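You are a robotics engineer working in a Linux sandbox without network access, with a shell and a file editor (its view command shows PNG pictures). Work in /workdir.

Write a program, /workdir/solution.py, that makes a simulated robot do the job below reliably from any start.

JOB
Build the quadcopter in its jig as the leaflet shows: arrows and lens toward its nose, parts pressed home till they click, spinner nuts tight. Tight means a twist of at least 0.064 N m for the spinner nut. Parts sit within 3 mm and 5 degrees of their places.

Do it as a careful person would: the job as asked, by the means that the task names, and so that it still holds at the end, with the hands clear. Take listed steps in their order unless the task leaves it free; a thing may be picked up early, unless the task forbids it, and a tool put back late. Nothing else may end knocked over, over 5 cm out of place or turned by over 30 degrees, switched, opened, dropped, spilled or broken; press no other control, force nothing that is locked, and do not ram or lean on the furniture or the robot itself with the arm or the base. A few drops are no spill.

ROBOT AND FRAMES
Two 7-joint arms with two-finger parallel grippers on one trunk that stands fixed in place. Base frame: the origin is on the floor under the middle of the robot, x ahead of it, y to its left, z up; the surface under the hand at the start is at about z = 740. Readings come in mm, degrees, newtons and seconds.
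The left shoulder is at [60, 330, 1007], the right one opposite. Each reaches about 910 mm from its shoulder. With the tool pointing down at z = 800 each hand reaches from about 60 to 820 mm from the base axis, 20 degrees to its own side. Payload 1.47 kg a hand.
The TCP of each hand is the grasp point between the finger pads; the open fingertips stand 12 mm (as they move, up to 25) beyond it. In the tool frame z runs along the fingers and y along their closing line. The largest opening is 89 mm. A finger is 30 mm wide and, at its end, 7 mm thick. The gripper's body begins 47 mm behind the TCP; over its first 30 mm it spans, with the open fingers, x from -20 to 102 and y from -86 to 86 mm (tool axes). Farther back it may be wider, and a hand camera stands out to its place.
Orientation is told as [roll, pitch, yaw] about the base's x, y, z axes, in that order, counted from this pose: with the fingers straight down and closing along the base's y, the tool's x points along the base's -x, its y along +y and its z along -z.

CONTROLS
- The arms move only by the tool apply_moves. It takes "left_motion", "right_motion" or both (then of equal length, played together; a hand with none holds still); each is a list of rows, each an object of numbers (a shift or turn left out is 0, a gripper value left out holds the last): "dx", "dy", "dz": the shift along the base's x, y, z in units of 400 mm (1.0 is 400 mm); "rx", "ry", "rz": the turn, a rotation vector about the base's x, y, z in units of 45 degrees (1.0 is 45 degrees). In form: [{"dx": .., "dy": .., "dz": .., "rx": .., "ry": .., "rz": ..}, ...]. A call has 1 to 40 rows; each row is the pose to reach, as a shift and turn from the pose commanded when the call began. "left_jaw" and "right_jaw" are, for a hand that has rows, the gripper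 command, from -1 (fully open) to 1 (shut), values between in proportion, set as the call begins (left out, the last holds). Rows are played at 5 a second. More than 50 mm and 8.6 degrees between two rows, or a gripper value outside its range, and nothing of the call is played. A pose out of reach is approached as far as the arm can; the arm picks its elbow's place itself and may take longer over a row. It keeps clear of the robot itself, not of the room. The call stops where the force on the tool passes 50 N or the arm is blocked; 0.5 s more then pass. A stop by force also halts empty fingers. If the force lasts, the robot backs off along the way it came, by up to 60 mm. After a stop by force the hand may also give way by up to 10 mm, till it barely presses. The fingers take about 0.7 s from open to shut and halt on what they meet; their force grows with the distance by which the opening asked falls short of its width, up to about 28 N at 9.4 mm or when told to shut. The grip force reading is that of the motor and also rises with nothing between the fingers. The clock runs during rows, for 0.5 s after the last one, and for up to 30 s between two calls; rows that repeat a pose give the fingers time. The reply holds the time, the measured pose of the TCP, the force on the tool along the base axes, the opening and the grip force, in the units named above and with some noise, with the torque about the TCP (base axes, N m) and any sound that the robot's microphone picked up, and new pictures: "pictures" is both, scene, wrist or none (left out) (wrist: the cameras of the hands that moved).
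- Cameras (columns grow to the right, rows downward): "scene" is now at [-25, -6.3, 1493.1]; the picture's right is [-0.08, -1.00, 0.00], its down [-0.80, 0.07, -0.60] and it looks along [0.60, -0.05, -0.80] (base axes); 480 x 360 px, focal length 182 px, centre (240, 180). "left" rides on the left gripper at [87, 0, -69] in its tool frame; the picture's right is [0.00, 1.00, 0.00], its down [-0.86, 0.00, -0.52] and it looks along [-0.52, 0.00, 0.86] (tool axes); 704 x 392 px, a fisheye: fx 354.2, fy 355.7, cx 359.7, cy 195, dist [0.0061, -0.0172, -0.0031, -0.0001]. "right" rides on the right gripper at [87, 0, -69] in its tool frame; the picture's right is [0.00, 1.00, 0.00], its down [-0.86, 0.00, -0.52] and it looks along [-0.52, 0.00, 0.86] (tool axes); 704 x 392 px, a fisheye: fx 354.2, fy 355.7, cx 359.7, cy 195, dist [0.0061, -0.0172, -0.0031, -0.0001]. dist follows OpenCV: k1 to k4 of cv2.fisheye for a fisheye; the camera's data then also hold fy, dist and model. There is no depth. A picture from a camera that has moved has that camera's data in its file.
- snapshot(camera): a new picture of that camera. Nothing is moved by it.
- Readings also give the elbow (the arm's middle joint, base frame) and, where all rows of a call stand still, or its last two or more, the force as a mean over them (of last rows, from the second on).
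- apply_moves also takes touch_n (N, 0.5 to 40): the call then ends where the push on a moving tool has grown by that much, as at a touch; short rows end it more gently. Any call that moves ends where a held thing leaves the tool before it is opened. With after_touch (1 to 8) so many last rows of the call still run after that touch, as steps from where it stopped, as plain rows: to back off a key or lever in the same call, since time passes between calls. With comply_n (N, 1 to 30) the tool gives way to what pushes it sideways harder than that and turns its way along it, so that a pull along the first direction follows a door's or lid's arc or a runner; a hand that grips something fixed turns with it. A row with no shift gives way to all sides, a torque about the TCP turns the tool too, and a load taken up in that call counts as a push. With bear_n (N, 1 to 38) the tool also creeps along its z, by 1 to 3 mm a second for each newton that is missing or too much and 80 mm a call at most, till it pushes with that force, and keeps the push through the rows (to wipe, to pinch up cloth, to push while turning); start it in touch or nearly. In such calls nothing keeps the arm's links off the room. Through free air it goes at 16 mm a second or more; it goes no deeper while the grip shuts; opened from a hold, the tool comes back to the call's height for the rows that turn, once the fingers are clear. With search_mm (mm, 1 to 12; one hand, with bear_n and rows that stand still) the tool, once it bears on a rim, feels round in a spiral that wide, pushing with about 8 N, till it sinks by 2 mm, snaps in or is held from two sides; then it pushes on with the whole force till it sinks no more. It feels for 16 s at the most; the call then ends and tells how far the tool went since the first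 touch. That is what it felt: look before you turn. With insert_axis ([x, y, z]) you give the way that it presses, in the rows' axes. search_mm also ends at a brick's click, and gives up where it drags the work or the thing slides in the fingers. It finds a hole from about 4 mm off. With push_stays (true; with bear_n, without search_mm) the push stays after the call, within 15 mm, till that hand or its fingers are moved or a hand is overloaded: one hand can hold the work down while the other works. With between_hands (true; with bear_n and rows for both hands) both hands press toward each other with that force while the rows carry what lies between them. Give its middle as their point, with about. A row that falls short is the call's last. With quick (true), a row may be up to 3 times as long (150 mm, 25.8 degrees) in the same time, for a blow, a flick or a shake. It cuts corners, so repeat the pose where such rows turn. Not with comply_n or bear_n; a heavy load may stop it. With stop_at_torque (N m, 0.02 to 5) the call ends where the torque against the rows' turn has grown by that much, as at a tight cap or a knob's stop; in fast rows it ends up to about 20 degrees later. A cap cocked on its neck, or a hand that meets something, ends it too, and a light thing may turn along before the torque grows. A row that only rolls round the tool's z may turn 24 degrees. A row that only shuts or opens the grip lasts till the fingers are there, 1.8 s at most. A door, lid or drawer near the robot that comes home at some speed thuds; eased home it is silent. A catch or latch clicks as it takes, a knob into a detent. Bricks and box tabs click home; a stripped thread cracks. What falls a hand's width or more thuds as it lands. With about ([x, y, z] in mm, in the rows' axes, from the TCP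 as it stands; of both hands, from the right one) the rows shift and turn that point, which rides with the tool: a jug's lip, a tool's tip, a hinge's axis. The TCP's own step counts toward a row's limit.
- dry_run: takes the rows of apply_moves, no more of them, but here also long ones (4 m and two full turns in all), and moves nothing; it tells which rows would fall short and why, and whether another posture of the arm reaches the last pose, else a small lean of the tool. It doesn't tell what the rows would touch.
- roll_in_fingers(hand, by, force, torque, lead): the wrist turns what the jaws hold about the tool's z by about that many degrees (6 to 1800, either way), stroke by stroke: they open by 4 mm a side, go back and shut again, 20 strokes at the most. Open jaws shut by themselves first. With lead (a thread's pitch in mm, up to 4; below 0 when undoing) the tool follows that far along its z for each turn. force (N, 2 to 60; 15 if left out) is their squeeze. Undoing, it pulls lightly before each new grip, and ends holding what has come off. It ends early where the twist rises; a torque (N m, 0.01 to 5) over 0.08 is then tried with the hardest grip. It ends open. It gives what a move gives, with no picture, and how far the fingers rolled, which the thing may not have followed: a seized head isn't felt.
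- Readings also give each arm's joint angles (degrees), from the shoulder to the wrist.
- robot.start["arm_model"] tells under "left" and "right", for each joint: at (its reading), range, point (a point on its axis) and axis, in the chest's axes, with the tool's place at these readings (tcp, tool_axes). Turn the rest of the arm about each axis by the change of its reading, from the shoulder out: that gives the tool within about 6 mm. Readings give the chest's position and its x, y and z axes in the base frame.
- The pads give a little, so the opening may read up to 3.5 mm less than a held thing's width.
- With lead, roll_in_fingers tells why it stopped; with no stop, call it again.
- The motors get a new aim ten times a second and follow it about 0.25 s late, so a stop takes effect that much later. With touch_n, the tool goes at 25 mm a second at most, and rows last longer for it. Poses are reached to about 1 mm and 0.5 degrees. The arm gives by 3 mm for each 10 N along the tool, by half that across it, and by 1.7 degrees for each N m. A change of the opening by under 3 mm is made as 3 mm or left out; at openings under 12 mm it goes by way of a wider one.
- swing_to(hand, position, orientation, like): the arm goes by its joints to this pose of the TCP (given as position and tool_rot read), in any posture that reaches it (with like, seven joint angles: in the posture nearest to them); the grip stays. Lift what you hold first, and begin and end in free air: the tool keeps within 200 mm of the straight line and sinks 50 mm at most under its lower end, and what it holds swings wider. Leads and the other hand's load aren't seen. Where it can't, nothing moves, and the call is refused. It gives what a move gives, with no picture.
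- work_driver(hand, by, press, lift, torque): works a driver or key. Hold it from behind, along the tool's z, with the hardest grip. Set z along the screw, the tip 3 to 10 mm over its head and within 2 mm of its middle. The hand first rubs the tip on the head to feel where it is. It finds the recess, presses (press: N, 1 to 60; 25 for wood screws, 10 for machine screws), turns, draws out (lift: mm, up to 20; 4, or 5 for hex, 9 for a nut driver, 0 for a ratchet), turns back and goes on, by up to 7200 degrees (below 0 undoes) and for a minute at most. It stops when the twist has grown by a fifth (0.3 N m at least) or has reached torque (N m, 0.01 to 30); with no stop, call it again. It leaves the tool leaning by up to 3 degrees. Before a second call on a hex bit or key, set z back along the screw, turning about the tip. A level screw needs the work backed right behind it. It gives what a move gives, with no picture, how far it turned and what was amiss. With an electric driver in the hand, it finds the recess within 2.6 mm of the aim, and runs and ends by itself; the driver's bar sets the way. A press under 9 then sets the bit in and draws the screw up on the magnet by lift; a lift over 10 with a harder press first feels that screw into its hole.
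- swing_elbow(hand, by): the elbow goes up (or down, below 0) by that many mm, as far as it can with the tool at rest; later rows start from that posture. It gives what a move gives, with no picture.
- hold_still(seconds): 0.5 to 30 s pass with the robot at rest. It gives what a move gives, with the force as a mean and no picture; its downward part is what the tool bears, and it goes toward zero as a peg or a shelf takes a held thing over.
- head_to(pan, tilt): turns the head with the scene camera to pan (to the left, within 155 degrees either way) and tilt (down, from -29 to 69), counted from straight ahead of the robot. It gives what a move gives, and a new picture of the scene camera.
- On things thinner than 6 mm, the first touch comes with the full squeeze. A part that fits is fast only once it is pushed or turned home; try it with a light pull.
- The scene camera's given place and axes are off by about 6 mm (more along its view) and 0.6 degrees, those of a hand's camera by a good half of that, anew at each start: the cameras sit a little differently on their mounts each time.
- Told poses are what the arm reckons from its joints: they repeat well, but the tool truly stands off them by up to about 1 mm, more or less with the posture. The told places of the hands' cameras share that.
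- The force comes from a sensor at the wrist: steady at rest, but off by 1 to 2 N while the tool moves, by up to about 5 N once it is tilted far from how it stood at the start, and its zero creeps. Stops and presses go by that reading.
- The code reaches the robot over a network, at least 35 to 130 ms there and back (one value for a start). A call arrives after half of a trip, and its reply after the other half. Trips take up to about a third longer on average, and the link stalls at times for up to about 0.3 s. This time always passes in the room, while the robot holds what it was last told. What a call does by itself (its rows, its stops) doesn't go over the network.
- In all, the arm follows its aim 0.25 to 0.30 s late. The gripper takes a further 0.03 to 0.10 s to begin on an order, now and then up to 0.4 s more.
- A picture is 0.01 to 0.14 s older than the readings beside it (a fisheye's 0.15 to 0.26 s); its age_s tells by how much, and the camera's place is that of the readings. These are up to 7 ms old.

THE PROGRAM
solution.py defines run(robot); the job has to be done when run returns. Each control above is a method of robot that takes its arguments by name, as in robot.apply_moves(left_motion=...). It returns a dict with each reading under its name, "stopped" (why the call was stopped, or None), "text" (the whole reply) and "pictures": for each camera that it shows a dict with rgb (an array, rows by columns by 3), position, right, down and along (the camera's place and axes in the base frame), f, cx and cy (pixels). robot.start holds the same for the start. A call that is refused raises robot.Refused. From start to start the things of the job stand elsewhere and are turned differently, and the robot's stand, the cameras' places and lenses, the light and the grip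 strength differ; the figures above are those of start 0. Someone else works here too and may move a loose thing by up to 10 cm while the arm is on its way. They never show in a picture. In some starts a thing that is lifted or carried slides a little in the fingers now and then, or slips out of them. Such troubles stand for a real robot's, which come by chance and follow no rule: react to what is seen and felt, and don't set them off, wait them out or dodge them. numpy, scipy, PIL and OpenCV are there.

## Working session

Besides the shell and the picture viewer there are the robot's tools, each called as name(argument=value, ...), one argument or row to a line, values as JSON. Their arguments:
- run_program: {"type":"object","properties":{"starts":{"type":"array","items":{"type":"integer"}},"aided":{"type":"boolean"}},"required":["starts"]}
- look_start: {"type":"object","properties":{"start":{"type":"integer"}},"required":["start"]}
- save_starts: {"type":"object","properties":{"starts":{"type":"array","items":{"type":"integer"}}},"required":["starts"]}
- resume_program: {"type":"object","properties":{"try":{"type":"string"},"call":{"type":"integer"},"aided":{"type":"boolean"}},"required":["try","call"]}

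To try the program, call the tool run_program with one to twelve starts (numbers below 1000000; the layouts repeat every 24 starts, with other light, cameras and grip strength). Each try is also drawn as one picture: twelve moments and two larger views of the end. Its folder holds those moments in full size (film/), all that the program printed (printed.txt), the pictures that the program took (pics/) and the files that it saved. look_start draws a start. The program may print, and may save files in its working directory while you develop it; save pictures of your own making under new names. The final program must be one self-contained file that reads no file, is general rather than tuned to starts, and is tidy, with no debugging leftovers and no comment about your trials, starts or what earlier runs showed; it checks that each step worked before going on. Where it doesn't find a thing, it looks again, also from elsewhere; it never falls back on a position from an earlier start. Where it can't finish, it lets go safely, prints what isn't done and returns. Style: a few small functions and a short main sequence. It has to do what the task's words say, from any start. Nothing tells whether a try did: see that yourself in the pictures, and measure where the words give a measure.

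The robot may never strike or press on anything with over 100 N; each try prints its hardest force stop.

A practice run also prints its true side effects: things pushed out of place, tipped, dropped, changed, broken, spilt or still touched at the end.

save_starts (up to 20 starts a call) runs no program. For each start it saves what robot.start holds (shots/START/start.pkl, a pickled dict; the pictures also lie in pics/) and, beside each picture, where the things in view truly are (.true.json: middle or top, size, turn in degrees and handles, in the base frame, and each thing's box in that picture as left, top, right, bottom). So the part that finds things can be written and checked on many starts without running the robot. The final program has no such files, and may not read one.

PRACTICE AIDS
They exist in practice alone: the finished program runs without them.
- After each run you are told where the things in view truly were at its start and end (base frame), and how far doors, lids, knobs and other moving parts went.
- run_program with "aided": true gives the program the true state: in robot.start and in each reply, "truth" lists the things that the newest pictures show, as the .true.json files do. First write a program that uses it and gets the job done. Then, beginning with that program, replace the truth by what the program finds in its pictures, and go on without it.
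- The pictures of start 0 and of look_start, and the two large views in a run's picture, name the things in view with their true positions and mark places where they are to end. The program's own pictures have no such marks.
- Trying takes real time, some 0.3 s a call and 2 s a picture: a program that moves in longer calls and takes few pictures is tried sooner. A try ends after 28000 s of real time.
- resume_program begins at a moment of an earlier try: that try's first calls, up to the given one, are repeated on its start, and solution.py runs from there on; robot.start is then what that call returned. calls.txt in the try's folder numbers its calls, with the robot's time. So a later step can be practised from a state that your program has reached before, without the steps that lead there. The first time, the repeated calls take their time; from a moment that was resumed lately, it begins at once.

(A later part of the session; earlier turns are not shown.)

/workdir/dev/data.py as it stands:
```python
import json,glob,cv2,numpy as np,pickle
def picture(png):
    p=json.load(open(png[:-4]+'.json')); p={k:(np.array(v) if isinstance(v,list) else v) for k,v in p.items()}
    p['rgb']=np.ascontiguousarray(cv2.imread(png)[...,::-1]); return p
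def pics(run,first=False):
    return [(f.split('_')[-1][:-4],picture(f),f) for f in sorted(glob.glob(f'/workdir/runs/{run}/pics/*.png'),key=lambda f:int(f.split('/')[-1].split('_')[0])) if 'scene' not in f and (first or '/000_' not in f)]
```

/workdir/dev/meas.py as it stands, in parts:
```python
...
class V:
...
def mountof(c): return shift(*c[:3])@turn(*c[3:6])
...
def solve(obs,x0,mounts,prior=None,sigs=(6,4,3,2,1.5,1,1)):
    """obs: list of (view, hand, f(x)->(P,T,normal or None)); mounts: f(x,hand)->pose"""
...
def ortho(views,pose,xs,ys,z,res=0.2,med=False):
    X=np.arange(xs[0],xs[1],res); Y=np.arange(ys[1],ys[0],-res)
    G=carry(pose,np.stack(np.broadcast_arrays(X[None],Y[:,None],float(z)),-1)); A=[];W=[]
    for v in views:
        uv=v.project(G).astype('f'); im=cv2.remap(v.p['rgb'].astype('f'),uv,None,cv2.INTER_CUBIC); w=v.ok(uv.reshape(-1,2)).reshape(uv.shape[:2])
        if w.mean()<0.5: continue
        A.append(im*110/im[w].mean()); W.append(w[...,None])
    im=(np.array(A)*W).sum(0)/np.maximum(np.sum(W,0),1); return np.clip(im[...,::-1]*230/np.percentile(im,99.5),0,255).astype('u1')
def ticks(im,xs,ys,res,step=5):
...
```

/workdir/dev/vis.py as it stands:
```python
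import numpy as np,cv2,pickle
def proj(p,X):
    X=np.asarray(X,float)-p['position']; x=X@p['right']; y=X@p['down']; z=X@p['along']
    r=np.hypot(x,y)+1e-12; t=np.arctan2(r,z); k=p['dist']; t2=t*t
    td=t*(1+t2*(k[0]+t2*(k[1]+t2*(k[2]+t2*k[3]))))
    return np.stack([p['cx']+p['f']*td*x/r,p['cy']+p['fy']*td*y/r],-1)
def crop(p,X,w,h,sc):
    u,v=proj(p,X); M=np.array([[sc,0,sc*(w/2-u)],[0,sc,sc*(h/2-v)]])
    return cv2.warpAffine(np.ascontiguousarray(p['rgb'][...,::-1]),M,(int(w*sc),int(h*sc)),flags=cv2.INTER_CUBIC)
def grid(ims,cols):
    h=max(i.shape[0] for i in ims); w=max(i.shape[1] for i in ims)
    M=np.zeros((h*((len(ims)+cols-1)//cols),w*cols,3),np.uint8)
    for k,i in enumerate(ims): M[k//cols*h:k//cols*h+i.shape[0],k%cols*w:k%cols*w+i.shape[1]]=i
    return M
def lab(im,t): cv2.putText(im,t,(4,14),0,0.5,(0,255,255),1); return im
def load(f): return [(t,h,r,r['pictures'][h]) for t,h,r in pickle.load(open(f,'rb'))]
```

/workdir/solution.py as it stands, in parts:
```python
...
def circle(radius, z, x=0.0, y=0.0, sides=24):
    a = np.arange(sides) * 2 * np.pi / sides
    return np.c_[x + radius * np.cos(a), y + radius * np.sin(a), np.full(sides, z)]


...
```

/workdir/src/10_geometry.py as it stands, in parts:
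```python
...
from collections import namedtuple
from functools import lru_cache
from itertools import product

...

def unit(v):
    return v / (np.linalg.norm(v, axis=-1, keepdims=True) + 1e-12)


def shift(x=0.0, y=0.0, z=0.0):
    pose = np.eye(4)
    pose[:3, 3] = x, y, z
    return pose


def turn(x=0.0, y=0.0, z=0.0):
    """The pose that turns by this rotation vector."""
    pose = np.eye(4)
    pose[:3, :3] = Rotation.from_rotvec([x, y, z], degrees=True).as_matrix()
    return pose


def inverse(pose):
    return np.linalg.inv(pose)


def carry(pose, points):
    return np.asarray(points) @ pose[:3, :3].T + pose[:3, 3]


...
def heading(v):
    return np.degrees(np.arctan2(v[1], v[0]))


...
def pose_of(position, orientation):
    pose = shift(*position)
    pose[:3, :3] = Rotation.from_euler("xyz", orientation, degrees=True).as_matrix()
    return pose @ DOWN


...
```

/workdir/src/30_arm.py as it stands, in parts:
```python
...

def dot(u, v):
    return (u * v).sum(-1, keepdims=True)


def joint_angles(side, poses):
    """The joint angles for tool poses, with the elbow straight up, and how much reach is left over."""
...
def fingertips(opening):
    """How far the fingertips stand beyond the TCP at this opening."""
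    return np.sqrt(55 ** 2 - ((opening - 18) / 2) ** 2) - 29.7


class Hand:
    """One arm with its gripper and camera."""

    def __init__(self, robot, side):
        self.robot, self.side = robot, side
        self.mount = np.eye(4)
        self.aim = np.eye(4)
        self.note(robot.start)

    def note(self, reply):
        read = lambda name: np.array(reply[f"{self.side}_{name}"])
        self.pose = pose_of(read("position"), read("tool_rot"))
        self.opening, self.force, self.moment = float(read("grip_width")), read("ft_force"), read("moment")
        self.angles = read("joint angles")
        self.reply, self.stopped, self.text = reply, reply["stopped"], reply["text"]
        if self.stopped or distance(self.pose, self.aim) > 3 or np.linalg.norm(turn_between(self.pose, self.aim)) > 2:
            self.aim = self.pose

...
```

View /workdir/v/a.png

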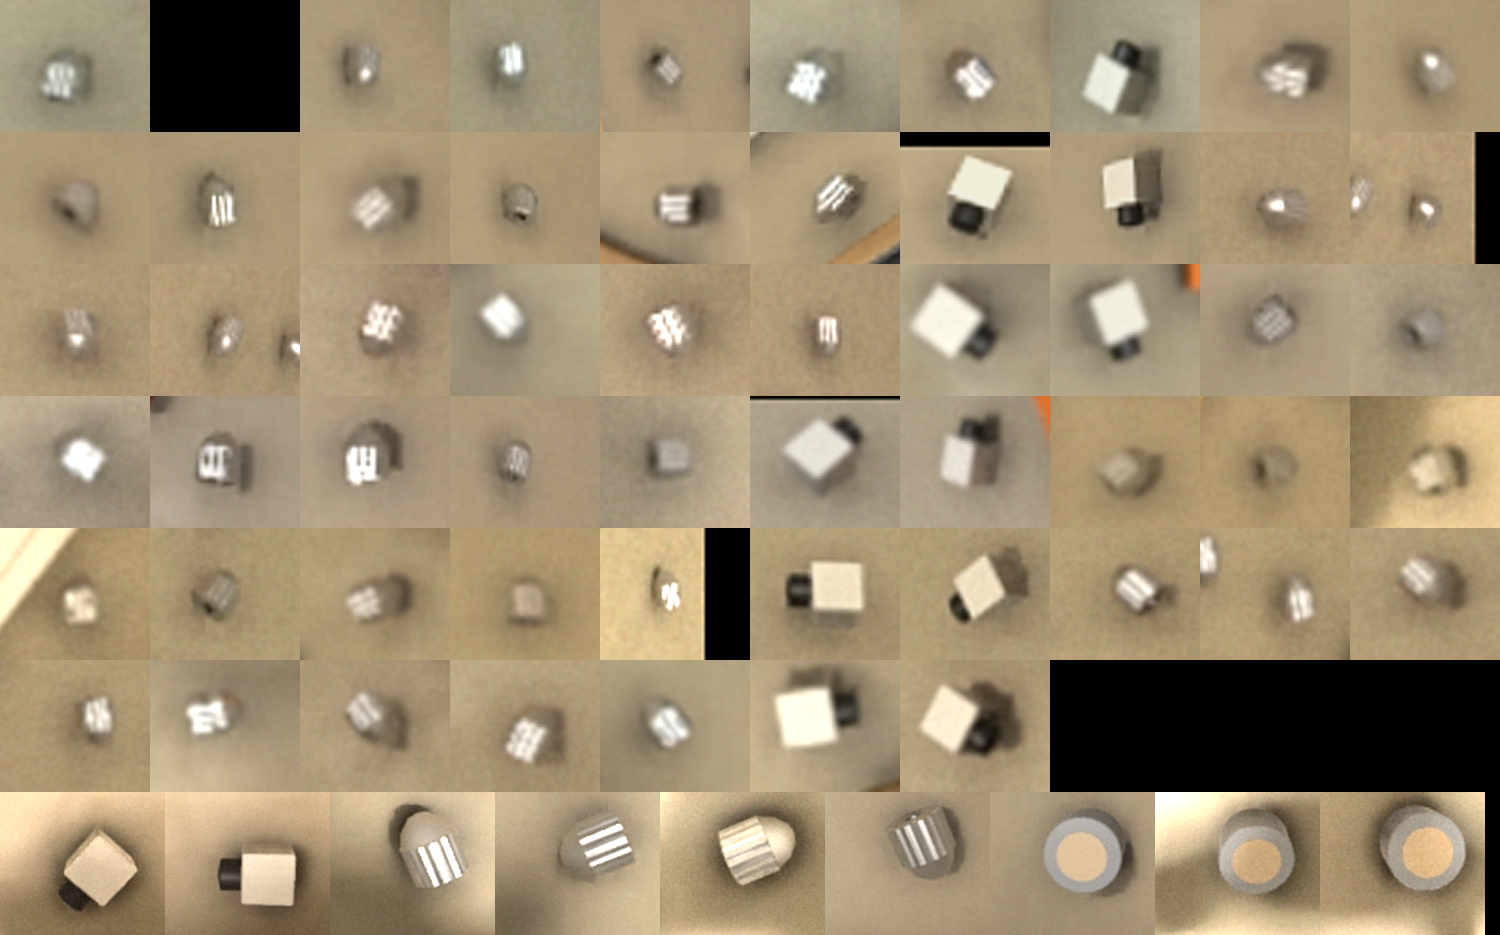

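```bash
cd /workdir; python - <<'E'
exec(open('dev/meas.py').read())
D=load('runs/005_start1/ex1.pkl')
M={'left':mountof([-1.78,-0.61,-9.06,-0.21,-0.77,0.03]),'right':mountof([-4.5,4.87,3.72,-0.08,0.12,-0.09])}
J=shift(664.5,-30.2,740)@turn(z=180)
vs=[V(p,M[h]) for t,h,r,p in D if t.startswith('jig')]
xs,ys=(-100,100),(-105,105); a=ticks(ortho(vs,J,xs,ys,28,0.28),xs,ys,0.28,10)
import sys; from data import pics
vs=[V(p,M[h]) for h,p,f in pics('016_start1') if h=='right'][1:2]
xs,ys=(-180,140),(150,260); b=ticks(ortho(vs,J,xs,ys,6,0.35),xs,ys,0.35,10)
E2=load('runs/006_start1/ex2.pkl'); print([(t,r[h+'_grip_width']) for t,h,r,p in E2])
c=np.ascontiguousarray(vs[0].p['rgb'][...,::-1])
cv2.imwrite('v/a.png',grid([a,grid([b,c],1)],2))
E
```

```text
Traceback (most recent call last):
  File "<stdin>", line 10, in <module>
KeyError: 'left_grip_width'
```

View /workdir/v/a.png

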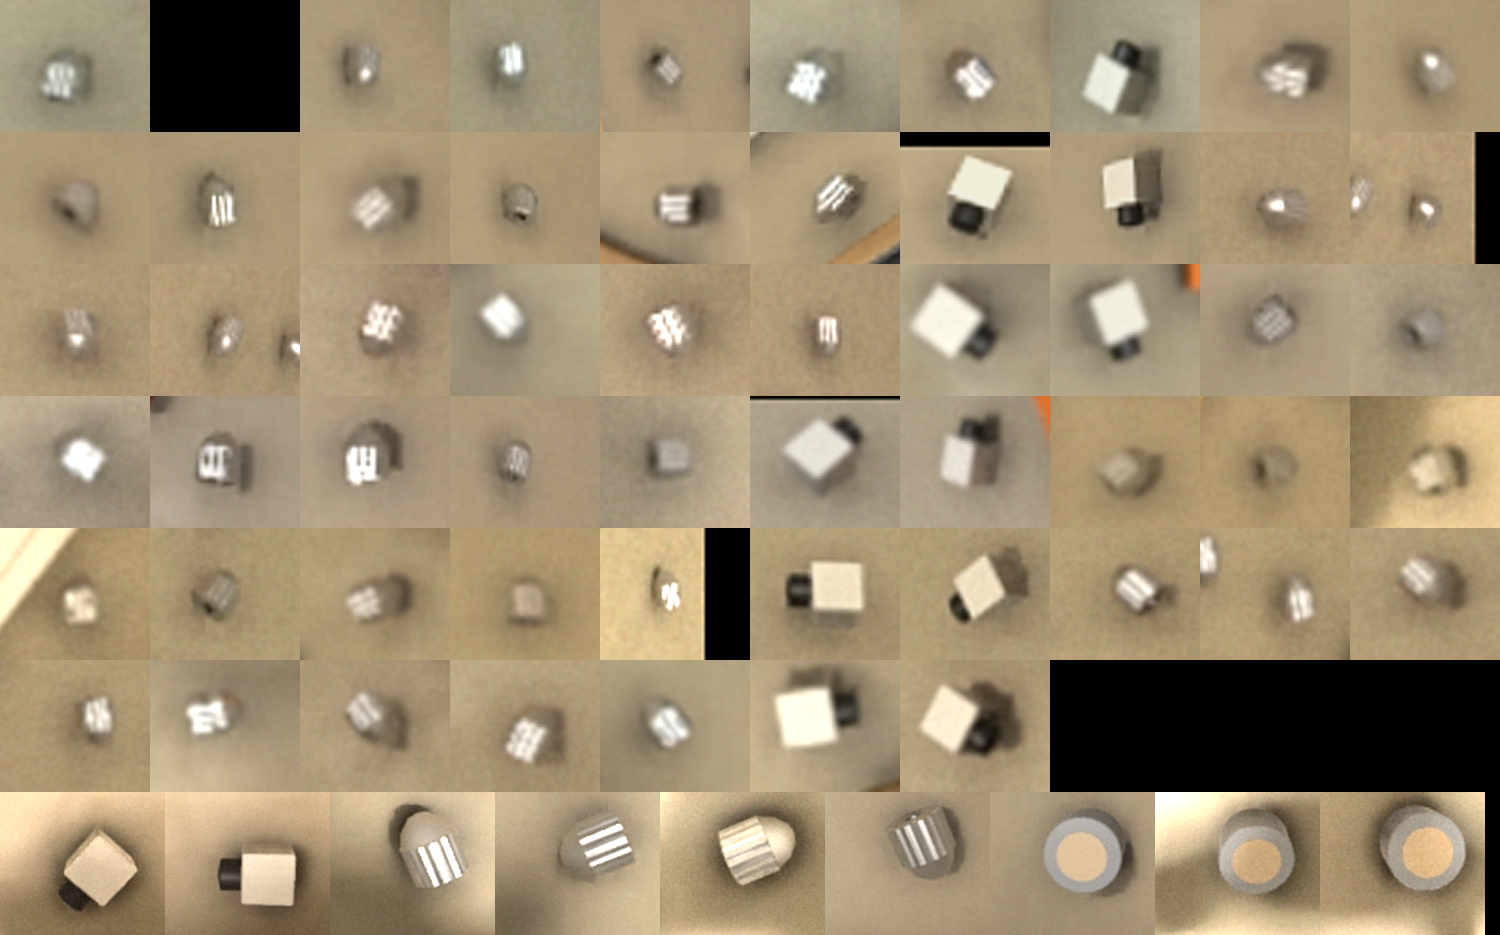

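```bash
cd /workdir; rm v/a.png; python - <<'E'
exec(open('dev/meas.py').read())
D=load('runs/005_start1/ex1.pkl')
M={'left':mountof([-1.78,-0.61,-9.06,-0.21,-0.77,0.03]),'right':mountof([-4.5,4.87,3.72,-0.08,0.12,-0.09])}
J=shift(664.5,-30.2,740)@turn(z=180)
vs=[V(p,M[h]) for t,h,r,p in D if t.startswith('jig')]
xs,ys=(-100,100),(-105,105); a=ticks(ortho(vs,J,xs,ys,28,0.28),xs,ys,0.28,10)
import sys; from data import pics
vs=[V(p,M[h]) for h,p,f in pics('016_start1') if h=='right'][1:2]
xs,ys=(-180,140),(150,260); b=ticks(ortho(vs,J,xs,ys,6,0.4),xs,ys,0.4,10)
E2=load('runs/006_start1/ex2.pkl'); print([t for t,h,r,p in E2])
c=np.ascontiguousarray(vs[0].p['rgb'][...,::-1])
cv2.imwrite('v/a.png',grid([a,np.vstack([b[:,:704+96][:,:800],np.pad(c,((0,0),(0,96),(0,0)))])],2))
E
```

```text
['own_89', 'own_60', 'own_40', 'own_24', 'own_16', 'own_8', 'own_0', 'own_89', 'own_60', 'other_180_89', 'other_180_40', 'other_180_16', 'other_180_0', 'other_-90_89', 'other_-90_40', 'other_-90_16', 'other_-90_0']
```

View /workdir/v/a.png

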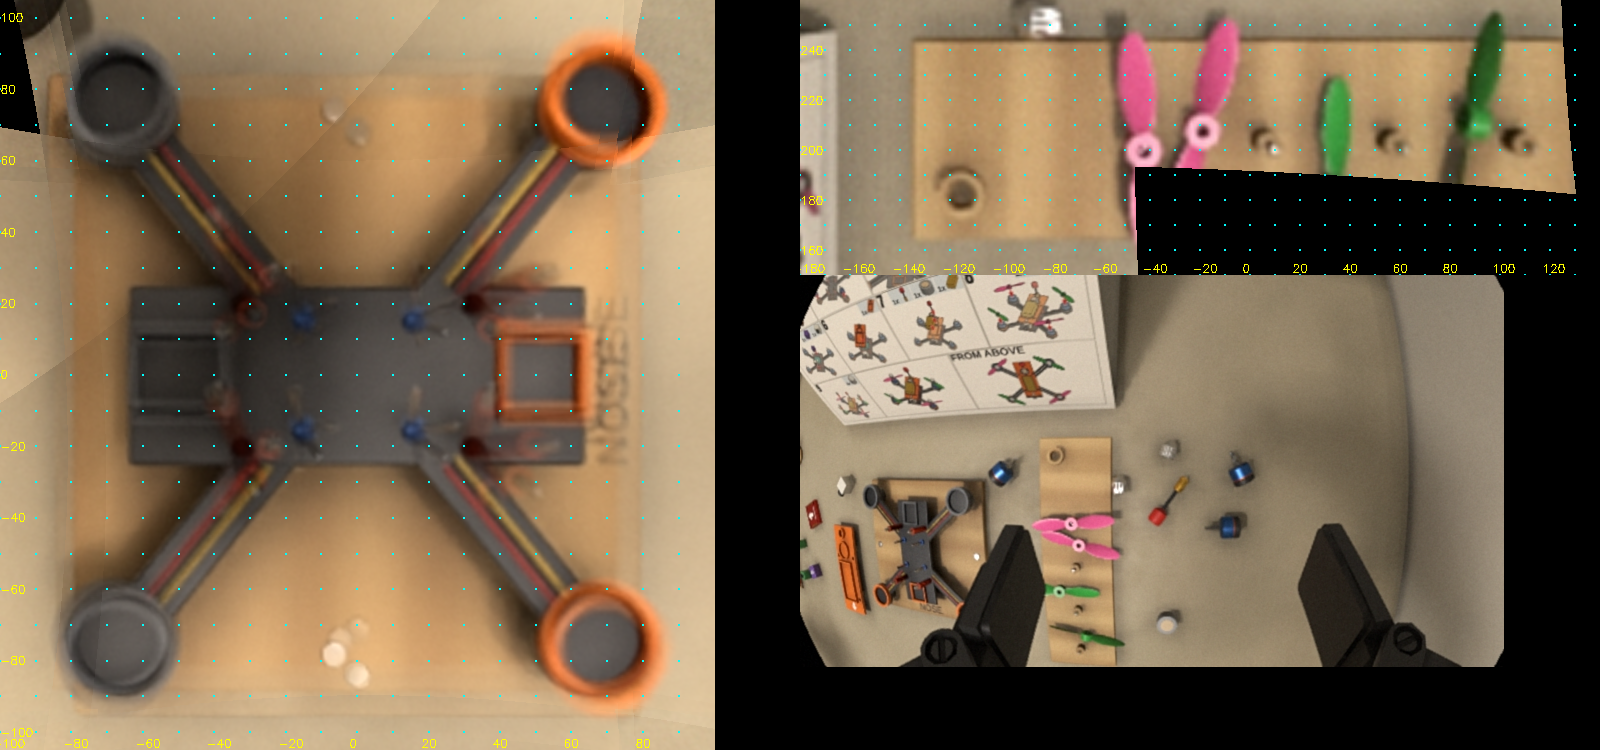

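```bash
cd /workdir; cat > src/20_shapes.py <<'E'


# ---------------------------------------------------------------- shapes

def box(x, y, z):
    """The corners of a box. Each argument is a span, or a size that is centred on zero."""
    return np.array(list(product(*[(-s / 2, s / 2) if np.isscalar(s) else s for s in (x, y, z)])), float)


def lathe(*profile, x=0.0, y=0.0, sides=24):
    """The corners of a round body, from pairs of radius and height."""
    around = np.arange(sides) * 2 * np.pi / sides
    return np.array([(x + r * np.cos(a), y + r * np.sin(a), z) for r, z in profile for a in around])


def rod(radius, z0, z1, **where):
    return lathe((radius, z0), (radius, z1), **where)


def film(z):
    """The span of a mark that is painted on a face at this height."""
    return z - 0.2, z + 0.2


def along(a, b, pitch):
    n = max(1, round(np.linalg.norm(b - a) / pitch))
    return a + (b - a) * ((np.arange(n) + 0.5) / n)[:, None]


class Solid:
    """A convex body of one colour. One without a colour only hides things and stands in the way."""

    def __init__(self, colour, corners):
        self.colour, self.hull = colour, ConvexHull(corners)
        self.corners = corners[self.hull.vertices]
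        self.planes = np.unique(self.hull.equations.round(6), axis=0)
        self.middle = (corners.min(0) + corners.max(0)) / 2
        self.radius = np.linalg.norm(corners - self.middle, axis=1).max()
        self.painted = self.hull.volume < 0.21 * self.hull.area

    def edges(self, pitch):
        """Points along the edges, each with its tangent, the normals of its two faces and the way inward."""
        hull = self.hull
        for i, (corners, others) in enumerate(zip(hull.simplices, hull.neighbors)):
            for k, j in enumerate(others):
                n, m = hull.equations[i, :3], hull.equations[j, :3]
                if j > i and n @ m < 0.9999:
                    a, b = hull.points[np.delete(corners, k)]
                    if np.linalg.norm(b - a) > 0.5:
                        yield from ((p, unit(b - a), n, m, unit(self.middle - p)) for p in along(a, b, pitch))

    def skin(self, pitch):
        """Points spread evenly over the surface, each with its normal."""
        a, b, c = self.hull.points[self.hull.simplices].transpose(1, 0, 2)
        area = np.cumsum(np.linalg.norm(np.cross(b - a, c - a), axis=1) / 2)
        k = np.arange(max(8, int(area[-1] / pitch ** 2))) + 0.5
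        face = np.searchsorted(area, k / len(k) * area[-1])
        u, v = np.sqrt(k * 0.7549 % 1)[:, None], (k * 0.5698 % 1)[:, None]
        return np.stack([a[face] * (1 - u) + b[face] * u * (1 - v) + c[face] * u * v, self.hull.equations[face, :3]], 1)

    def hides(self, eye, points):
        """Which of the points lie behind or within this body, seen from the eye."""
        ray, to = points - eye, self.middle - eye
        hidden = (ray @ to) ** 2 > (to @ to - self.radius ** 2) * (ray * ray).sum(1)
        if hidden.any():
            rate = ray[hidden] @ self.planes[:, :3].T + 1e-9
            cut = -(self.planes[:, :3] @ eye + self.planes[:, 3] + 0.1) / rate
            hidden[hidden] = np.where(rate < 0, cut, 0).max(1) < np.where(rate > 0, np.minimum(cut, 1), 1).min(1)
        return hidden

    def depth(self, points):
        """How far within this body the points lie; below zero outside it."""
        return -(points @ self.planes[:, :3].T + self.planes[:, 3]).max(1)


class Shape:
    """A set of convex bodies, sampled to be compared with pictures and with the gripper."""

    def __init__(self, *bodies, pitch=1.5):
        self.solids = [Solid(*body) for body in bodies]
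        self.corners = np.vstack([solid.corners for solid in self.solids])
        self.middle = (self.corners.min(0) + self.corners.max(0)) / 2
        self.radius = np.linalg.norm(self.corners - self.middle, axis=1).max()
        self.edges, self.edge_colours, self.painted = self.bare([np.array(list(s.edges(pitch))) for s in self.solids])
        self.skin, self.skin_colours, _ = self.bare([solid.skin(1.5 * pitch) for solid in self.solids])
        self.surface = np.vstack([self.edges[:, 0], self.skin[:, 0]])

    def bare(self, samples):
        """Those samples of the bodies that no other body covers, with their colours and whether they are paint."""
        owner = np.repeat(np.arange(len(samples)), [len(rows) for rows in samples])
        rows = np.concatenate(samples)
        bare = np.all([(owner == k) | (solid.depth(rows[:, 0]) < 0.01) for k, solid in enumerate(self.solids)], 0)
        colours = np.array([COLOURS.index(solid.colour) if solid.colour else -1 for solid in self.solids])
        return rows[bare], colours[owner[bare]], np.array([solid.painted for solid in self.solids])[owner[bare]]

    def hides(self, eye, points):
        return np.any([solid.hides(eye, points) for solid in self.solids], 0)

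    def outline(self, eye):
        """The edges that show from the eye: points, tangents, ways inward, colours, and whether the colour ends."""
        points, tangents, n, m, inward = self.edges.transpose(1, 0, 2)
        sight = unit(eye - points)
        a, b, sharp = dot(sight, n)[:, 0], dot(sight, m)[:, 0], dot(n, m) < 0.6
        shows = ((a * b < 0) | (sharp[:, 0] & (a > 0.15) & (b > 0.15))) & (self.edge_colours >= 0)
        shows[shows] = ~self.hides(eye, points[shows])
        tangents = np.where(sharp, tangents, unit(np.cross(n + m, sight)))
        return [rows[shows] for rows in (points, tangents, inward, self.edge_colours, (a * b < 0) | self.painted)]

    def faces(self, eye):
        """The points of the skin that show from the eye, and their colours."""
        points, normals = self.skin.transpose(1, 0, 2)
        shows = (dot(unit(eye - points), normals)[:, 0] > 0.3) & (self.skin_colours >= 0)
        shows[shows] = ~self.hides(eye, points[shows])
        return points[shows], self.skin_colours[shows]
E
python - <<'E'
s=open('/workdir/src/30_arm.py').read()
d='''def dot(u, v):
    return (u * v).sum(-1, keepdims=True)


'''
open('/workdir/src/30_arm.py','w').write(s.replace(d,''))
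s=open('/workdir/src/10_geometry.py').read()
s=s.replace("def unit(v):\n    return v / (np.linalg.norm(v, axis=-1, keepdims=True) + 1e-12)\n",d+"def unit(v):\n    return v / (np.sqrt(dot(v, v)) + 1e-12)\n")
s=s.replace("from functools import lru_cache","from functools import cached_property")
open('/workdir/src/10_geometry.py','w').write(s)
E
cat > src/25_parts.py <<'E'


# ---------------------------------------------------------------- the kit

# Hue, its tolerance and the least saturation, in a picture that is balanced on the table's colour.
HUES = {"red": (3, 9, 0.22), "orange": (22, 8, 0.25), "yellow": (47, 12, 0.14), "green": (130, 20, 0.12),
        "teal": (187, 14, 0.1), "blue": (221, 14, 0.14), "purple": (258, 16, 0.1), "pink": (318, 24, 0.1),
        "wood": (30, 22, 0.05)}
COLOURS = [*HUES, "black", "grey", "white", "silver", "ribbed"]
QUARTERS = list(product((1, -1), (1, -1)))


def arrow(x, z, size=1.0):
    head = np.array([(x + size * a, size * b, c) for a, b in ((13, 0), (4.5, 7), (4.5, -7)) for c in film(z)])
    return ("white", head), ("white", box((x - 3.5 * size, x + 4.5 * size), 5.6 * size, film(z)))


def board(colour):
    holes = [("black", rod(2, *film(z), x=15.25 * i, y=15.25 * j, sides=10)) for i, j in QUARTERS for z in (0, 8)]
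    return Shape((colour, box(40, 40, (0, 8))), *arrow(0, 8), *holes)


def propeller(colour):
    oval = lathe(*[(np.sin(a), np.cos(a)) for a in np.linspace(0.2, np.pi - 0.2, 9)], sides=8)[:, ::-1] * (20, 6.5, 0.9)
    blades = [(colour, carry(turn(z=side) @ shift(24.5, 0, 4) @ turn(x=PITCHES[colour]), oval)) for side in (0, 180)]
    return Shape((colour, rod(6.5, 0, 8)), *[(None, rod(2.8, *film(z), sides=10)) for z in (0, 8)], *blades)


def frame_bodies():
    yield "grey", box(127, 50, (23, 28))
    for x, size, colour in ((50, (24, 24), "orange"), (-50, (27, 23), "grey")):
        yield colour, box((x - size[0] / 2, x + size[0] / 2), size[1], (27.5, 33))
        yield None, box((x - size[0] / 2 + 2, x + size[0] / 2 - 2), size[1] - 4, film(33))
    for i, j in QUARTERS:
        yield "grey", carry(turn(z=heading((66 * i, 74 * j))), box((20, 90), 13, (23, 27.8)))
        yield "orange" if i > 0 else "grey", rod(15.7, 23, 34, x=66 * i, y=74 * j)
        yield None, rod(12.3, *film(34), x=66 * i, y=74 * j)
        yield "red", rod(3.5, 27.5, 53.5, x=32 * i, y=20 * j, sides=12)
        yield None, rod(2, 53, 61, x=32 * i, y=20 * j, sides=6)
        yield None, rod(1.6, 27.5, 50.5, x=15.25 * i, y=15.25 * j, sides=6)


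PITCHES = {"pink": 15, "green": -15}
FRAME = Shape(*frame_bodies(), pitch=2.5)
JIG = Shape((None, box(176, 192, (0, 10))), pitch=3)
RACK = Shape(("wood", box(260, 80, (0, 6))), (None, rod(8.5, 5, 17, x=-109, y=-20, sides=12)),
             *[(None, rod(r, 5, z, x=x, sides=8)) for x in (112.5, 62.5, 12.5, -37.5) for r, z in ((4.5, 16), (2, 26))],
             pitch=2.5)
SHAPES = {
    "motor": Shape(("black", rod(12, 0, 6.5)), ("blue", rod(12, 7.5, 20)), (None, rod(11.8, 6, 8)),
                   ("silver", rod(2.5, 19.5, 36, sides=12))),
    "speed controller": board("red"),
    "flight controller": board("teal"),
    "receiver": Shape(("purple", box(22, 18, (0, 18)))),
    "camera": Shape(("white", box(19, 19, (0, 21))), ("black", carry(shift(z=12) @ turn(y=90), rod(6, 9, 17.5)))),
    "deck": Shape(("orange", box(134, 50, (0, 5))), *arrow(56, 5, 0.75),
                  *[("black", rod(2.6, *film(z), x=12 + 32 * i, y=20 * j, sides=10)) for i, j in QUARTERS for z in (0, 5)],
                  (None, box((-13, 50), 33, (4.5, 9.3))), (None, rod(13.7, 4.5, 9.4, x=-30, sides=12)),
                  (None, rod(7, 4.5, 11, x=-55.5, sides=12)), pitch=2.5),
    "antenna": Shape(("yellow", rod(4.8, 0, 17)), ("black", rod(2, 16.5, 40, sides=12)),
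                     ("red", lathe((4, 39.5), (8, 43.5), (8, 56), (6, 58)))),
    "puck": Shape(("grey", rod(11, 0, 16)), ("wood", rod(7.2, *film(16)))),
    "battery": Shape(("yellow", box(58, 28, (0, 22))), *[("black", box(x, 27.6, film(22))) for x in ((-28.8, -24), (24, 28.8))],
                     pitch=2),
    "pink propeller": propeller("pink"),
    "green propeller": propeller("green"),
    "nut": Shape(("ribbed", rod(7.8, 0, 11.5)), ("black", rod(2.5, *film(0), sides=10)),
                 ("silver", lathe(*[(7 * np.cos(a), 11.3 + 7.7 * np.sin(a)) for a in np.linspace(0, 1.35, 5)], sides=16)),
                 pitch=1.2),
}
E
cat > src/40_vision.py <<'E'


# ---------------------------------------------------------------- pictures

EDGE_MAPS = len(COLOURS)
BEARINGS = 12


def ramp(value, low, high):
    return np.clip((value - low) / (high - low), 0, 1)


def blur(image, sigma):
    return cv2.GaussianBlur(image, (0, 0), sigma)


def tint_of(rgb):
    """Colour without brightness, as two values whose angle is the hue."""
    return rgb @ np.float32([[1, 0], [-0.5, 0.866], [-0.5, -0.866]]) / (rgb.sum(-1, keepdims=True) + 6)


def slopes(image):
    return [cv2.Sobel(image, cv2.CV_32F, *order, scale=1 / 8) for order in ((1, 0), (0, 1))]


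def table_colour(rgb, cast):
    """For each pixel, the colour that the bare table has around it."""
    small = cv2.resize(rgb, None, fx=0.25, fy=0.25, interpolation=cv2.INTER_AREA)
    tint, steep = tint_of(small / cast), np.hypot(*slopes(np.log(small.sum(2) + 20)))
    plain = np.exp(-dot(tint, tint) / 0.05 ** 2 - (steep[..., None] / 0.06) ** 2) * (small.sum(2, keepdims=True) > 120)
    layers = np.dstack([small * plain, plain]).astype(np.float32)
    layers = blur(layers, 4) + 0.1 * blur(layers, 14) + 1e-3 * np.float32([*cast * np.median(small), 1])
    return cv2.resize(layers[..., :3] / layers[..., 3:], rgb.shape[1::-1])


def colour_maps(rgb):
    """How well each pixel matches each of the colours; the picture is given as a multiple of the table's."""
    tint, level = tint_of(blur(rgb, 0.7) * 120), rgb.mean(2)
    saturation, hue = cv2.cartToPolar(tint[..., 0], tint[..., 1], angleInDegrees=True)
    for middle, tolerance, least in HUES.values():
        match = ramp(abs((hue - middle + 180) % 360 - 180), 1.6 * tolerance, 0.6 * tolerance)
        yield match * ramp(saturation, 0.5 * least, 1.2 * least) * ramp(level, 0.08, 0.2)
    cool = -(tint @ np.float32([0.8, 0.6]))
    neutral = ramp(saturation, 0.24, 0.16)
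    yield ramp(level, 0.55, 0.35) * ramp(saturation * level, 0.11, 0.06)
    yield neutral * ramp(cool, 0.01, 0.06)
    yield neutral * ramp(cool + 0.12 * np.maximum(level - 1, 0), 0, 0.05) * ramp(level, 0.4, 0.55)
    yield from [neutral * ramp(cool + 0.08 * abs(level - 0.9), 0, 0.04) * ramp(level, 0.3, 0.5)] * 2


def edge_maps(features):
    """How strong an edge each pixel has, for each bearing of its normal."""
    gx, gy = slopes(features)
    xx, xy, yy = (blur(dot(a, b)[..., 0], 0.8) for a, b in ((gx, gx), (gx, gy), (gy, gy)))
    for a in np.arange(BEARINGS) * 2 * np.pi / BEARINGS:
        energy = np.maximum((xx - yy) * float(np.cos(a)) + 2 * xy * float(np.sin(a)) - 0.5 * (xx + yy), 0) * 2
        yield np.sqrt(energy) / (np.sqrt(xx + yy) + 0.035)


class View:
    """A picture of a hand camera, with the means to compare it with shapes."""

    def __init__(self, hand, picture):
        self.hand, self.picture, self.opening = hand, picture, hand.opening
        self.told = shift(*picture["position"])
        axes = np.column_stack([picture[name] for name in ("right", "down", "along")])
        self.told[:3, :3] = Rotation.from_matrix(axes).as_matrix()
        self.tool = self.told @ inverse(hand.lens)
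        self.size = np.array(picture["rgb"].shape[1::-1])

    @property
    def camera(self):
        return self.told @ self.hand.mount

    def pixels(self, pose, points):
        """Where the points of a thing at this pose lie in the picture."""
        lens = self.picture
        x, y, z = np.moveaxis(carry(inverse(self.camera) @ pose, points), -1, 0)
        off = np.hypot(x, y) + 1e-9
        a = np.minimum(np.arctan2(off, z), 1.4)
        scale = a * np.polyval([*lens["dist"][::-1], 1], a * a) / off
        return np.stack([lens["cx"] + lens["f"] * scale * x, lens["cy"] + lens["fy"] * scale * y], -1)

    def eye(self, pose):
        return (inverse(pose) @ self.camera)[:3, 3]

    @cached_property
    def features(self):
        rgb = blur(self.picture["rgb"].astype(np.float32), 0.7)
        return np.dstack([np.log(rgb.mean(2) + 15), 2.5 * tint_of(blur(rgb, 0.7) + 8)])

    @cached_property
    def maps(self):
        rgb = blur(self.picture["rgb"].astype(np.float32), 0.6)
        layers = chain(colour_maps(rgb / table_colour(rgb, self.hand.cast)), edge_maps(self.features))
        return np.array([(255 * layer).astype(np.uint8) for layer in layers])

    @cached_property
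    def clear(self):
        """The pixels that show the room rather than the fingers or the rim of the lens."""
        mask = np.zeros(self.size[::-1], np.uint8)
        cv2.circle(mask, (int(self.picture["cx"]), int(self.picture["cy"])), 345, 1, -1)
        for corners in [box(*spans) for spans in gripper_boxes(self.opening)[:-2]]:
            cv2.fillConvexPoly(mask, cv2.convexHull(self.pixels(self.tool, corners).astype(np.int32)), 0)
        return cv2.erode(mask, np.ones((5, 5), np.uint8), borderValue=0) > 0

    def sample(self, layers, pixels, index=()):
        u, v = np.moveaxis(np.clip(pixels + 0.5, 0, self.size - 1).astype(int), -1, 0)
        return layers[(*index, v, u)]

    def shows(self, pose, points, screens=()):
        """Which of the points are in the picture, and behind neither the fingers nor one of the screens."""
        shown = self.sample(self.clear, self.pixels(pose, points))
        for shape, place in screens:
            shown[shown] = ~shape.hides(self.eye(place), carry(inverse(place) @ pose, points[shown]))
        return shown

    def outline(self, shape, pose, screens=()):
        """The edges to expect: points, pixels, outward normals, colours, and whether the colour ends there."""
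        rows = shape.outline(self.eye(pose))
        shown = self.shows(pose, rows[0], screens)
        points, tangents, inward, colours, ends = (column[shown] for column in rows)
        pixels = self.pixels(pose, points)
        normals = unit(self.pixels(pose, points + 0.1 * tangents) - pixels)[:, ::-1] * (1, -1)
        normals *= np.where(dot(normals, self.pixels(pose, points + 0.1 * inward) - pixels) > 0, -1, 1)
        return points, pixels, normals, colours, ends

    def template(self, shape, pose, screens=()):
        """What to expect of a shape here: pixels, the map to read at each and its weight; and the share that shows."""
        _, pixels, normals, colours, ends = self.outline(shape, pose, screens)
        points, paint = shape.faces(self.eye(pose))
        shown = self.shows(pose, points, screens)
        if shown.sum() < 5 or ends.sum() < 5:
            return np.zeros((0, 2)), np.zeros(0, int), np.zeros(0), 0
        skin, paint = self.pixels(pose, points[shown]), paint[shown]
        share = np.bincount(paint)[paint] ** -0.5
        rows = [(pixels, edge_map(normals), (1 + ends) / (1 + ends).sum() / 2), (skin, paint, share / share.sum() / 2),
                (pixels[ends] + 3.5 * normals[ends], colours[ends], np.full(ends.sum(), -0.3 / ends.sum()))]
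        ribs = skin[paint == COLOURS.index("ribbed")]
        if len(ribs):
            axis = np.diff(self.pixels(pose, [(0, 0, 0), (0, 0, 1)]), axis=0).repeat(len(ribs), 0)
            rows += [(ribs, edge_map(normal), np.full(len(ribs), weight / len(skin)))
                     for normal, weight in ((axis[:, ::-1] * (1, -1), 0.4), (axis, -0.4))]
        return *(np.concatenate(column) for column in zip(*rows)), shown.mean()

    def edges(self, shape, pose, reach, screens=()):
        """For points of the outline, the likeliest edge within reach: points, pixels found, normals and weights."""
        points, pixels, normals, colours, ends = self.outline(shape, pose, screens)
        if len(points) < 8:
            return points, pixels, normals, np.zeros(len(points))
        offsets = np.arange(-2 * reach - 2, 2 * reach + 2.1, 0.5)
        line = pixels[:, None] + normals[:, None] * offsets[:, None]
        strip = sum(cv2.remap(self.features, np.float32(line + normals[:, None, ::-1] * (side, -side)), None,
                              cv2.INTER_CUBIC, borderMode=cv2.BORDER_REPLICATE) for side in (-1.3, 0, 1.3)) / 3
        step = np.linalg.norm(strip[:, 2:] - strip[:, :-2], axis=2)
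        before, here, after, line, offsets = step[:, :-2], step[:, 1:-1], step[:, 2:], line[:, 2:-2], offsets[2:-2]
        inner, outer = (self.sample(self.maps, line + side * normals[:, None], [colours[:, None]]) / 255 for side in (-2.2, 2.2))
        merit = (here >= before) * (here > after) * here / (here + 0.05) * (0.25 + 0.75 * inner)
        merit *= np.where(ends[:, None], 1 - 0.6 * outer, 0.2 + 0.5 * outer) * self.sample(self.clear, line)
        best = np.arange(len(points)), (merit * np.exp(-(offsets / reach) ** 2 / 2)).argmax(1)
        finer = 0.25 * np.clip((before - after) / (before - 2 * here + after - 1e-6), -1, 1)[best]
        spacing = min(1, 150 / np.linalg.norm(self.eye(pose) - shape.middle))
        return points, line[best] + normals * finer[:, None], normals, merit[best] * spacing


def edge_map(normals):
    return EDGE_MAPS + np.round(np.arctan2(normals[:, 1], normals[:, 0]) * BEARINGS / np.pi).astype(int) % BEARINGS


# ---------------------------------------------------------------- fitting shapes to pictures

def likeness(views, shape, pose, offsets=np.zeros((1, 3)), screens=()):
    """How well the views agree with the shape at this pose, for each offset of it: about 0 to 1."""
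    total, weight = np.zeros(len(offsets)), 0.15
    for view in views:
        pixels, layers, weights, share = view.template(shape, pose, screens)
        moved = view.pixels(np.eye(4), carry(pose, shape.middle) + np.vstack([np.zeros(3), offsets]))
        total += share * (view.sample(view.maps, pixels + (moved[1:] - moved[0])[:, None], [layers]) @ weights) / 255
        weight += share
    return total / weight * (1 + 0.15 / len(views))


def scan(views, shape, poses, reach, screens=()):
    """For each pose, the best place for the shape within reach of it on the table: (likeness, pose), best first."""
    line = np.linspace(-reach, reach, 2 * int(min(8, np.ceil(reach / 1.2))) + 1)
    offsets = np.array(list(product(line, line, [0])))
    scores = [likeness(views, shape, pose, offsets, screens) for pose in poses]
    return sorted([(s.max(), shift(*offsets[s.argmax()]) @ pose) for s, pose in zip(scores, poses)], key=lambda f: -f[0])


def adjust(links, spread, reaches=(5, 3, 2, 1.2, 1), starts=None):
    """Finds the values that best lay outlines on edges, and keeps each within about its spread of zero.

    A link is a view, a shape, a function from the values to the shape's pose, and the screens in front of it.
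    """
    spread = np.array(spread, float)
    values = np.zeros(len(spread))
    for reach in reaches:
        poses = starts or [place(values) for _, _, place, _ in links]
        found = [view.edges(shape, pose, reach, screens) for (view, shape, _, screens), pose in zip(links, poses)]
        starts, weights = None, np.concatenate([rows[3] for rows in found])

        def misses(trial):
            return np.concatenate([dot(view.pixels(place(trial), points) - pixels, normals)[:, 0]
                                   for (view, _, place, _), (points, pixels, normals, _) in zip(links, found)])

        miss = misses(values)
        slope = np.column_stack([(misses(values + 1e-3 * step) - miss) / 1e-3 for step in np.diag(spread)])
        change = np.zeros(len(spread))
        for width in (4 * reach, reach, 0.6 * reach, 0.6 * reach):
            trust = weights / (1 + ((miss + slope @ change) / width) ** 2) / max(1, reach) ** 2
            change = -np.linalg.solve(slope.T * trust @ slope + np.eye(len(spread)), slope.T * trust @ miss + values / spread)
        values = values + change * spread
    return values


def nudge(pose, pivot, values):
    """The pose shifted by the first three values, and turned about a point of its own by the last three."""
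    about = carry(pose, pivot)
    return shift(*about + values[:3]) @ turn(*values[3:6]) @ shift(*-about) @ pose


ON_TABLE = (6, 6, 1e-3, 1e-3, 1e-3, 12)
ANYHOW = (6, 6, 3, 6, 6, 12)


def refine(views, shape, pose, spread=ON_TABLE, screens=(), **options):
    place = lambda values: nudge(pose, shape.middle, values)
    return place(adjust([(view, shape, place, screens) for view in views], spread, **options))
E
sed -i 's/^from itertools import product/from itertools import chain, product/' src/10_geometry.py
python - <<'E'
s=open('/workdir/src/30_arm.py').read()
s=s.replace('''class Hand:
''','''def gripper_boxes(opening):
    """Spans in tool axes of the boxes that hold the fingers, their links, the gripper's body and the camera."""
    tip, pad = fingertips(opening), opening / 2
    finger = [(15.5, pad, pad + 7, tip - 17, tip), (15.5, pad, pad + 12.5, tip - 62, tip - 17),
              (17, min(pad + 5, 15), max(pad + 31, 52), -50, tip - 42)]
    pair = [((-x, x), sorted((side * y0, side * y1)), (z0, z1)) for x, y0, y1, z0, z1 in finger for side in (1, -1)]
    return pair + [((-38, 38), (-58, 58), (-230, -47)), ((0, 104), (-42, 42), (-125, -55))]


class Hand:
''')
s=s.replace('''        self.mount = np.eye(4)
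        self.aim = np.eye(4)
        self.note(robot.start)
''','''        self.aim, self.mount, self.cast = np.eye(4), np.eye(4), None
        self.note(robot.start)
        self.lens = inverse(self.pose) @ camera_pose(robot.start["pictures"][side])
''')
s=s.replace('''def gripper_boxes(''','''def camera_pose(picture):
    pose = shift(*picture["position"])
    pose[:3, :3] = Rotation.from_matrix(np.column_stack([picture[axis] for axis in ("right", "down", "along")])).as_matrix()
    return pose


def gripper_boxes(''')
open('/workdir/src/30_arm.py','w').write(s)
s=open('/workdir/src/40_vision.py').read()
s=s.replace('''        self.told = shift(*picture["position"])
        axes = np.column_stack([picture[name] for name in ("right", "down", "along")])
        self.told[:3, :3] = Rotation.from_matrix(axes).as_matrix()
''','''        self.told = camera_pose(picture)
''')
open('/workdir/src/40_vision.py','w').write(s)
E
cat > dev/env.py <<'E'
import sys,glob,time,pickle,json,os; sys.path.insert(0,'/workdir/dev')
os.environ['OPENBLAS_NUM_THREADS']='1'
for f in sorted(glob.glob('/workdir/src/*.py')): exec(compile(open(f).read(),f,'exec'))
from vis import grid,lab,load
from data import pics,picture
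np.set_printoptions(precision=2,suppress=True,linewidth=200)
class FakeHand:
    def __init__(s,side,mount=None,opening=89): s.side=side; s.mount=np.eye(4) if mount is None else shift(*mount[:3])@turn(*mount[3:]); s.opening=opening; s.lens=shift(86.7,0,-68.8)@turn(y=-31.14)@turn(z=90); s.cast=None
def castof(P):
    A=np.array([p['rgb'][20:240:4,100:600:4] for p in P]).reshape(-1,3).astype('f')+1; return np.median(A/A.mean(1,keepdims=True),0)
def draw(v,items,centre=None,w=120,h=120,sc=2,text=''):
    u,vv=v.pixels(np.eye(4),np.array(centre,float)) if centre is not None else (352,196)
    if centre is None: w,h=704,392
    M=np.array([[sc,0,sc*(w/2-u)],[0,sc,sc*(h/2-vv)]])
    im=cv2.warpAffine(np.ascontiguousarray(v.picture['rgb'][...,::-1]),M,(int(w*sc),int(h*sc)),flags=cv2.INTER_CUBIC)
    im=np.clip(im.astype('f')*max(1,210/max(30,np.percentile(im,99))),0,255).astype('u1')
    for sh,pose in items:
        for q in v.outline(sh,pose)[1]@M[:,:2].T+M[:,2]: cv2.circle(im,(int(q[0]*16),int(q[1]*16)),10,(255,255,0),-1,cv2.LINE_AA,4)
    return lab(im,text)
E
python - <<'E'
import time; t=time.time()
exec(open('/workdir/dev/env.py').read()); print(time.time()-t)
for k,s in [*SHAPES.items(),('frame',FRAME),('rack',RACK)]: print(k,len(s.edges),len(s.skin),end='; ')
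H={'left':FakeHand('left',[-1.78,-0.61,-9.06,-0.21,-0.77,0.03]),'right':FakeHand('right',[-4.5,4.87,3.72,-0.08,0.12,-0.09])}
s=pickle.load(open('shots/1/start.pkl','rb')); print(inverse(pose_of(s['left_position'],s['left_tool_rot']))@camera_pose(s['pictures']['left'])); print(H['left'].lens)
E2=load('runs/006_start1/ex2.pkl'); ims=[]
for t,h,r,p in E2:
    if t in('own_89','own_40','own_16') and len(ims)<3:
        H[h].opening=int(t[4:]); v=View(H[h],p); im=p['rgb'][...,::-1].copy(); im[~v.clear]=im[~v.clear]//2+np.uint8([0,60,0]); ims.append(im[180:])
cv2.imwrite('v/a.png',grid(ims,2))
E
```

```text
0.617985725402832
motor 648 527; speed controller 357 889; flight controller 357 889; receiver 156 440; camera 328 516; deck 594 1199; antenna 936 399; puck 384 370; battery 280 786; pink propeller 786 429; green propeller 786 429; nut 570 340; frame 2595 2632; rack 956 3408; [[  0.    -0.86  -0.52  87.2 ]
 [  1.     0.     0.    -0.6 ]
 [ -0.    -0.52   0.86 -68.9 ]
 [  0.     0.     0.     1.  ]]
[[  0.    -0.86  -0.52  86.7 ]
 [  1.     0.     0.     0.  ]
 [  0.    -0.52   0.86 -68.8 ]
 [  0.     0.     0.     1.  ]]
```

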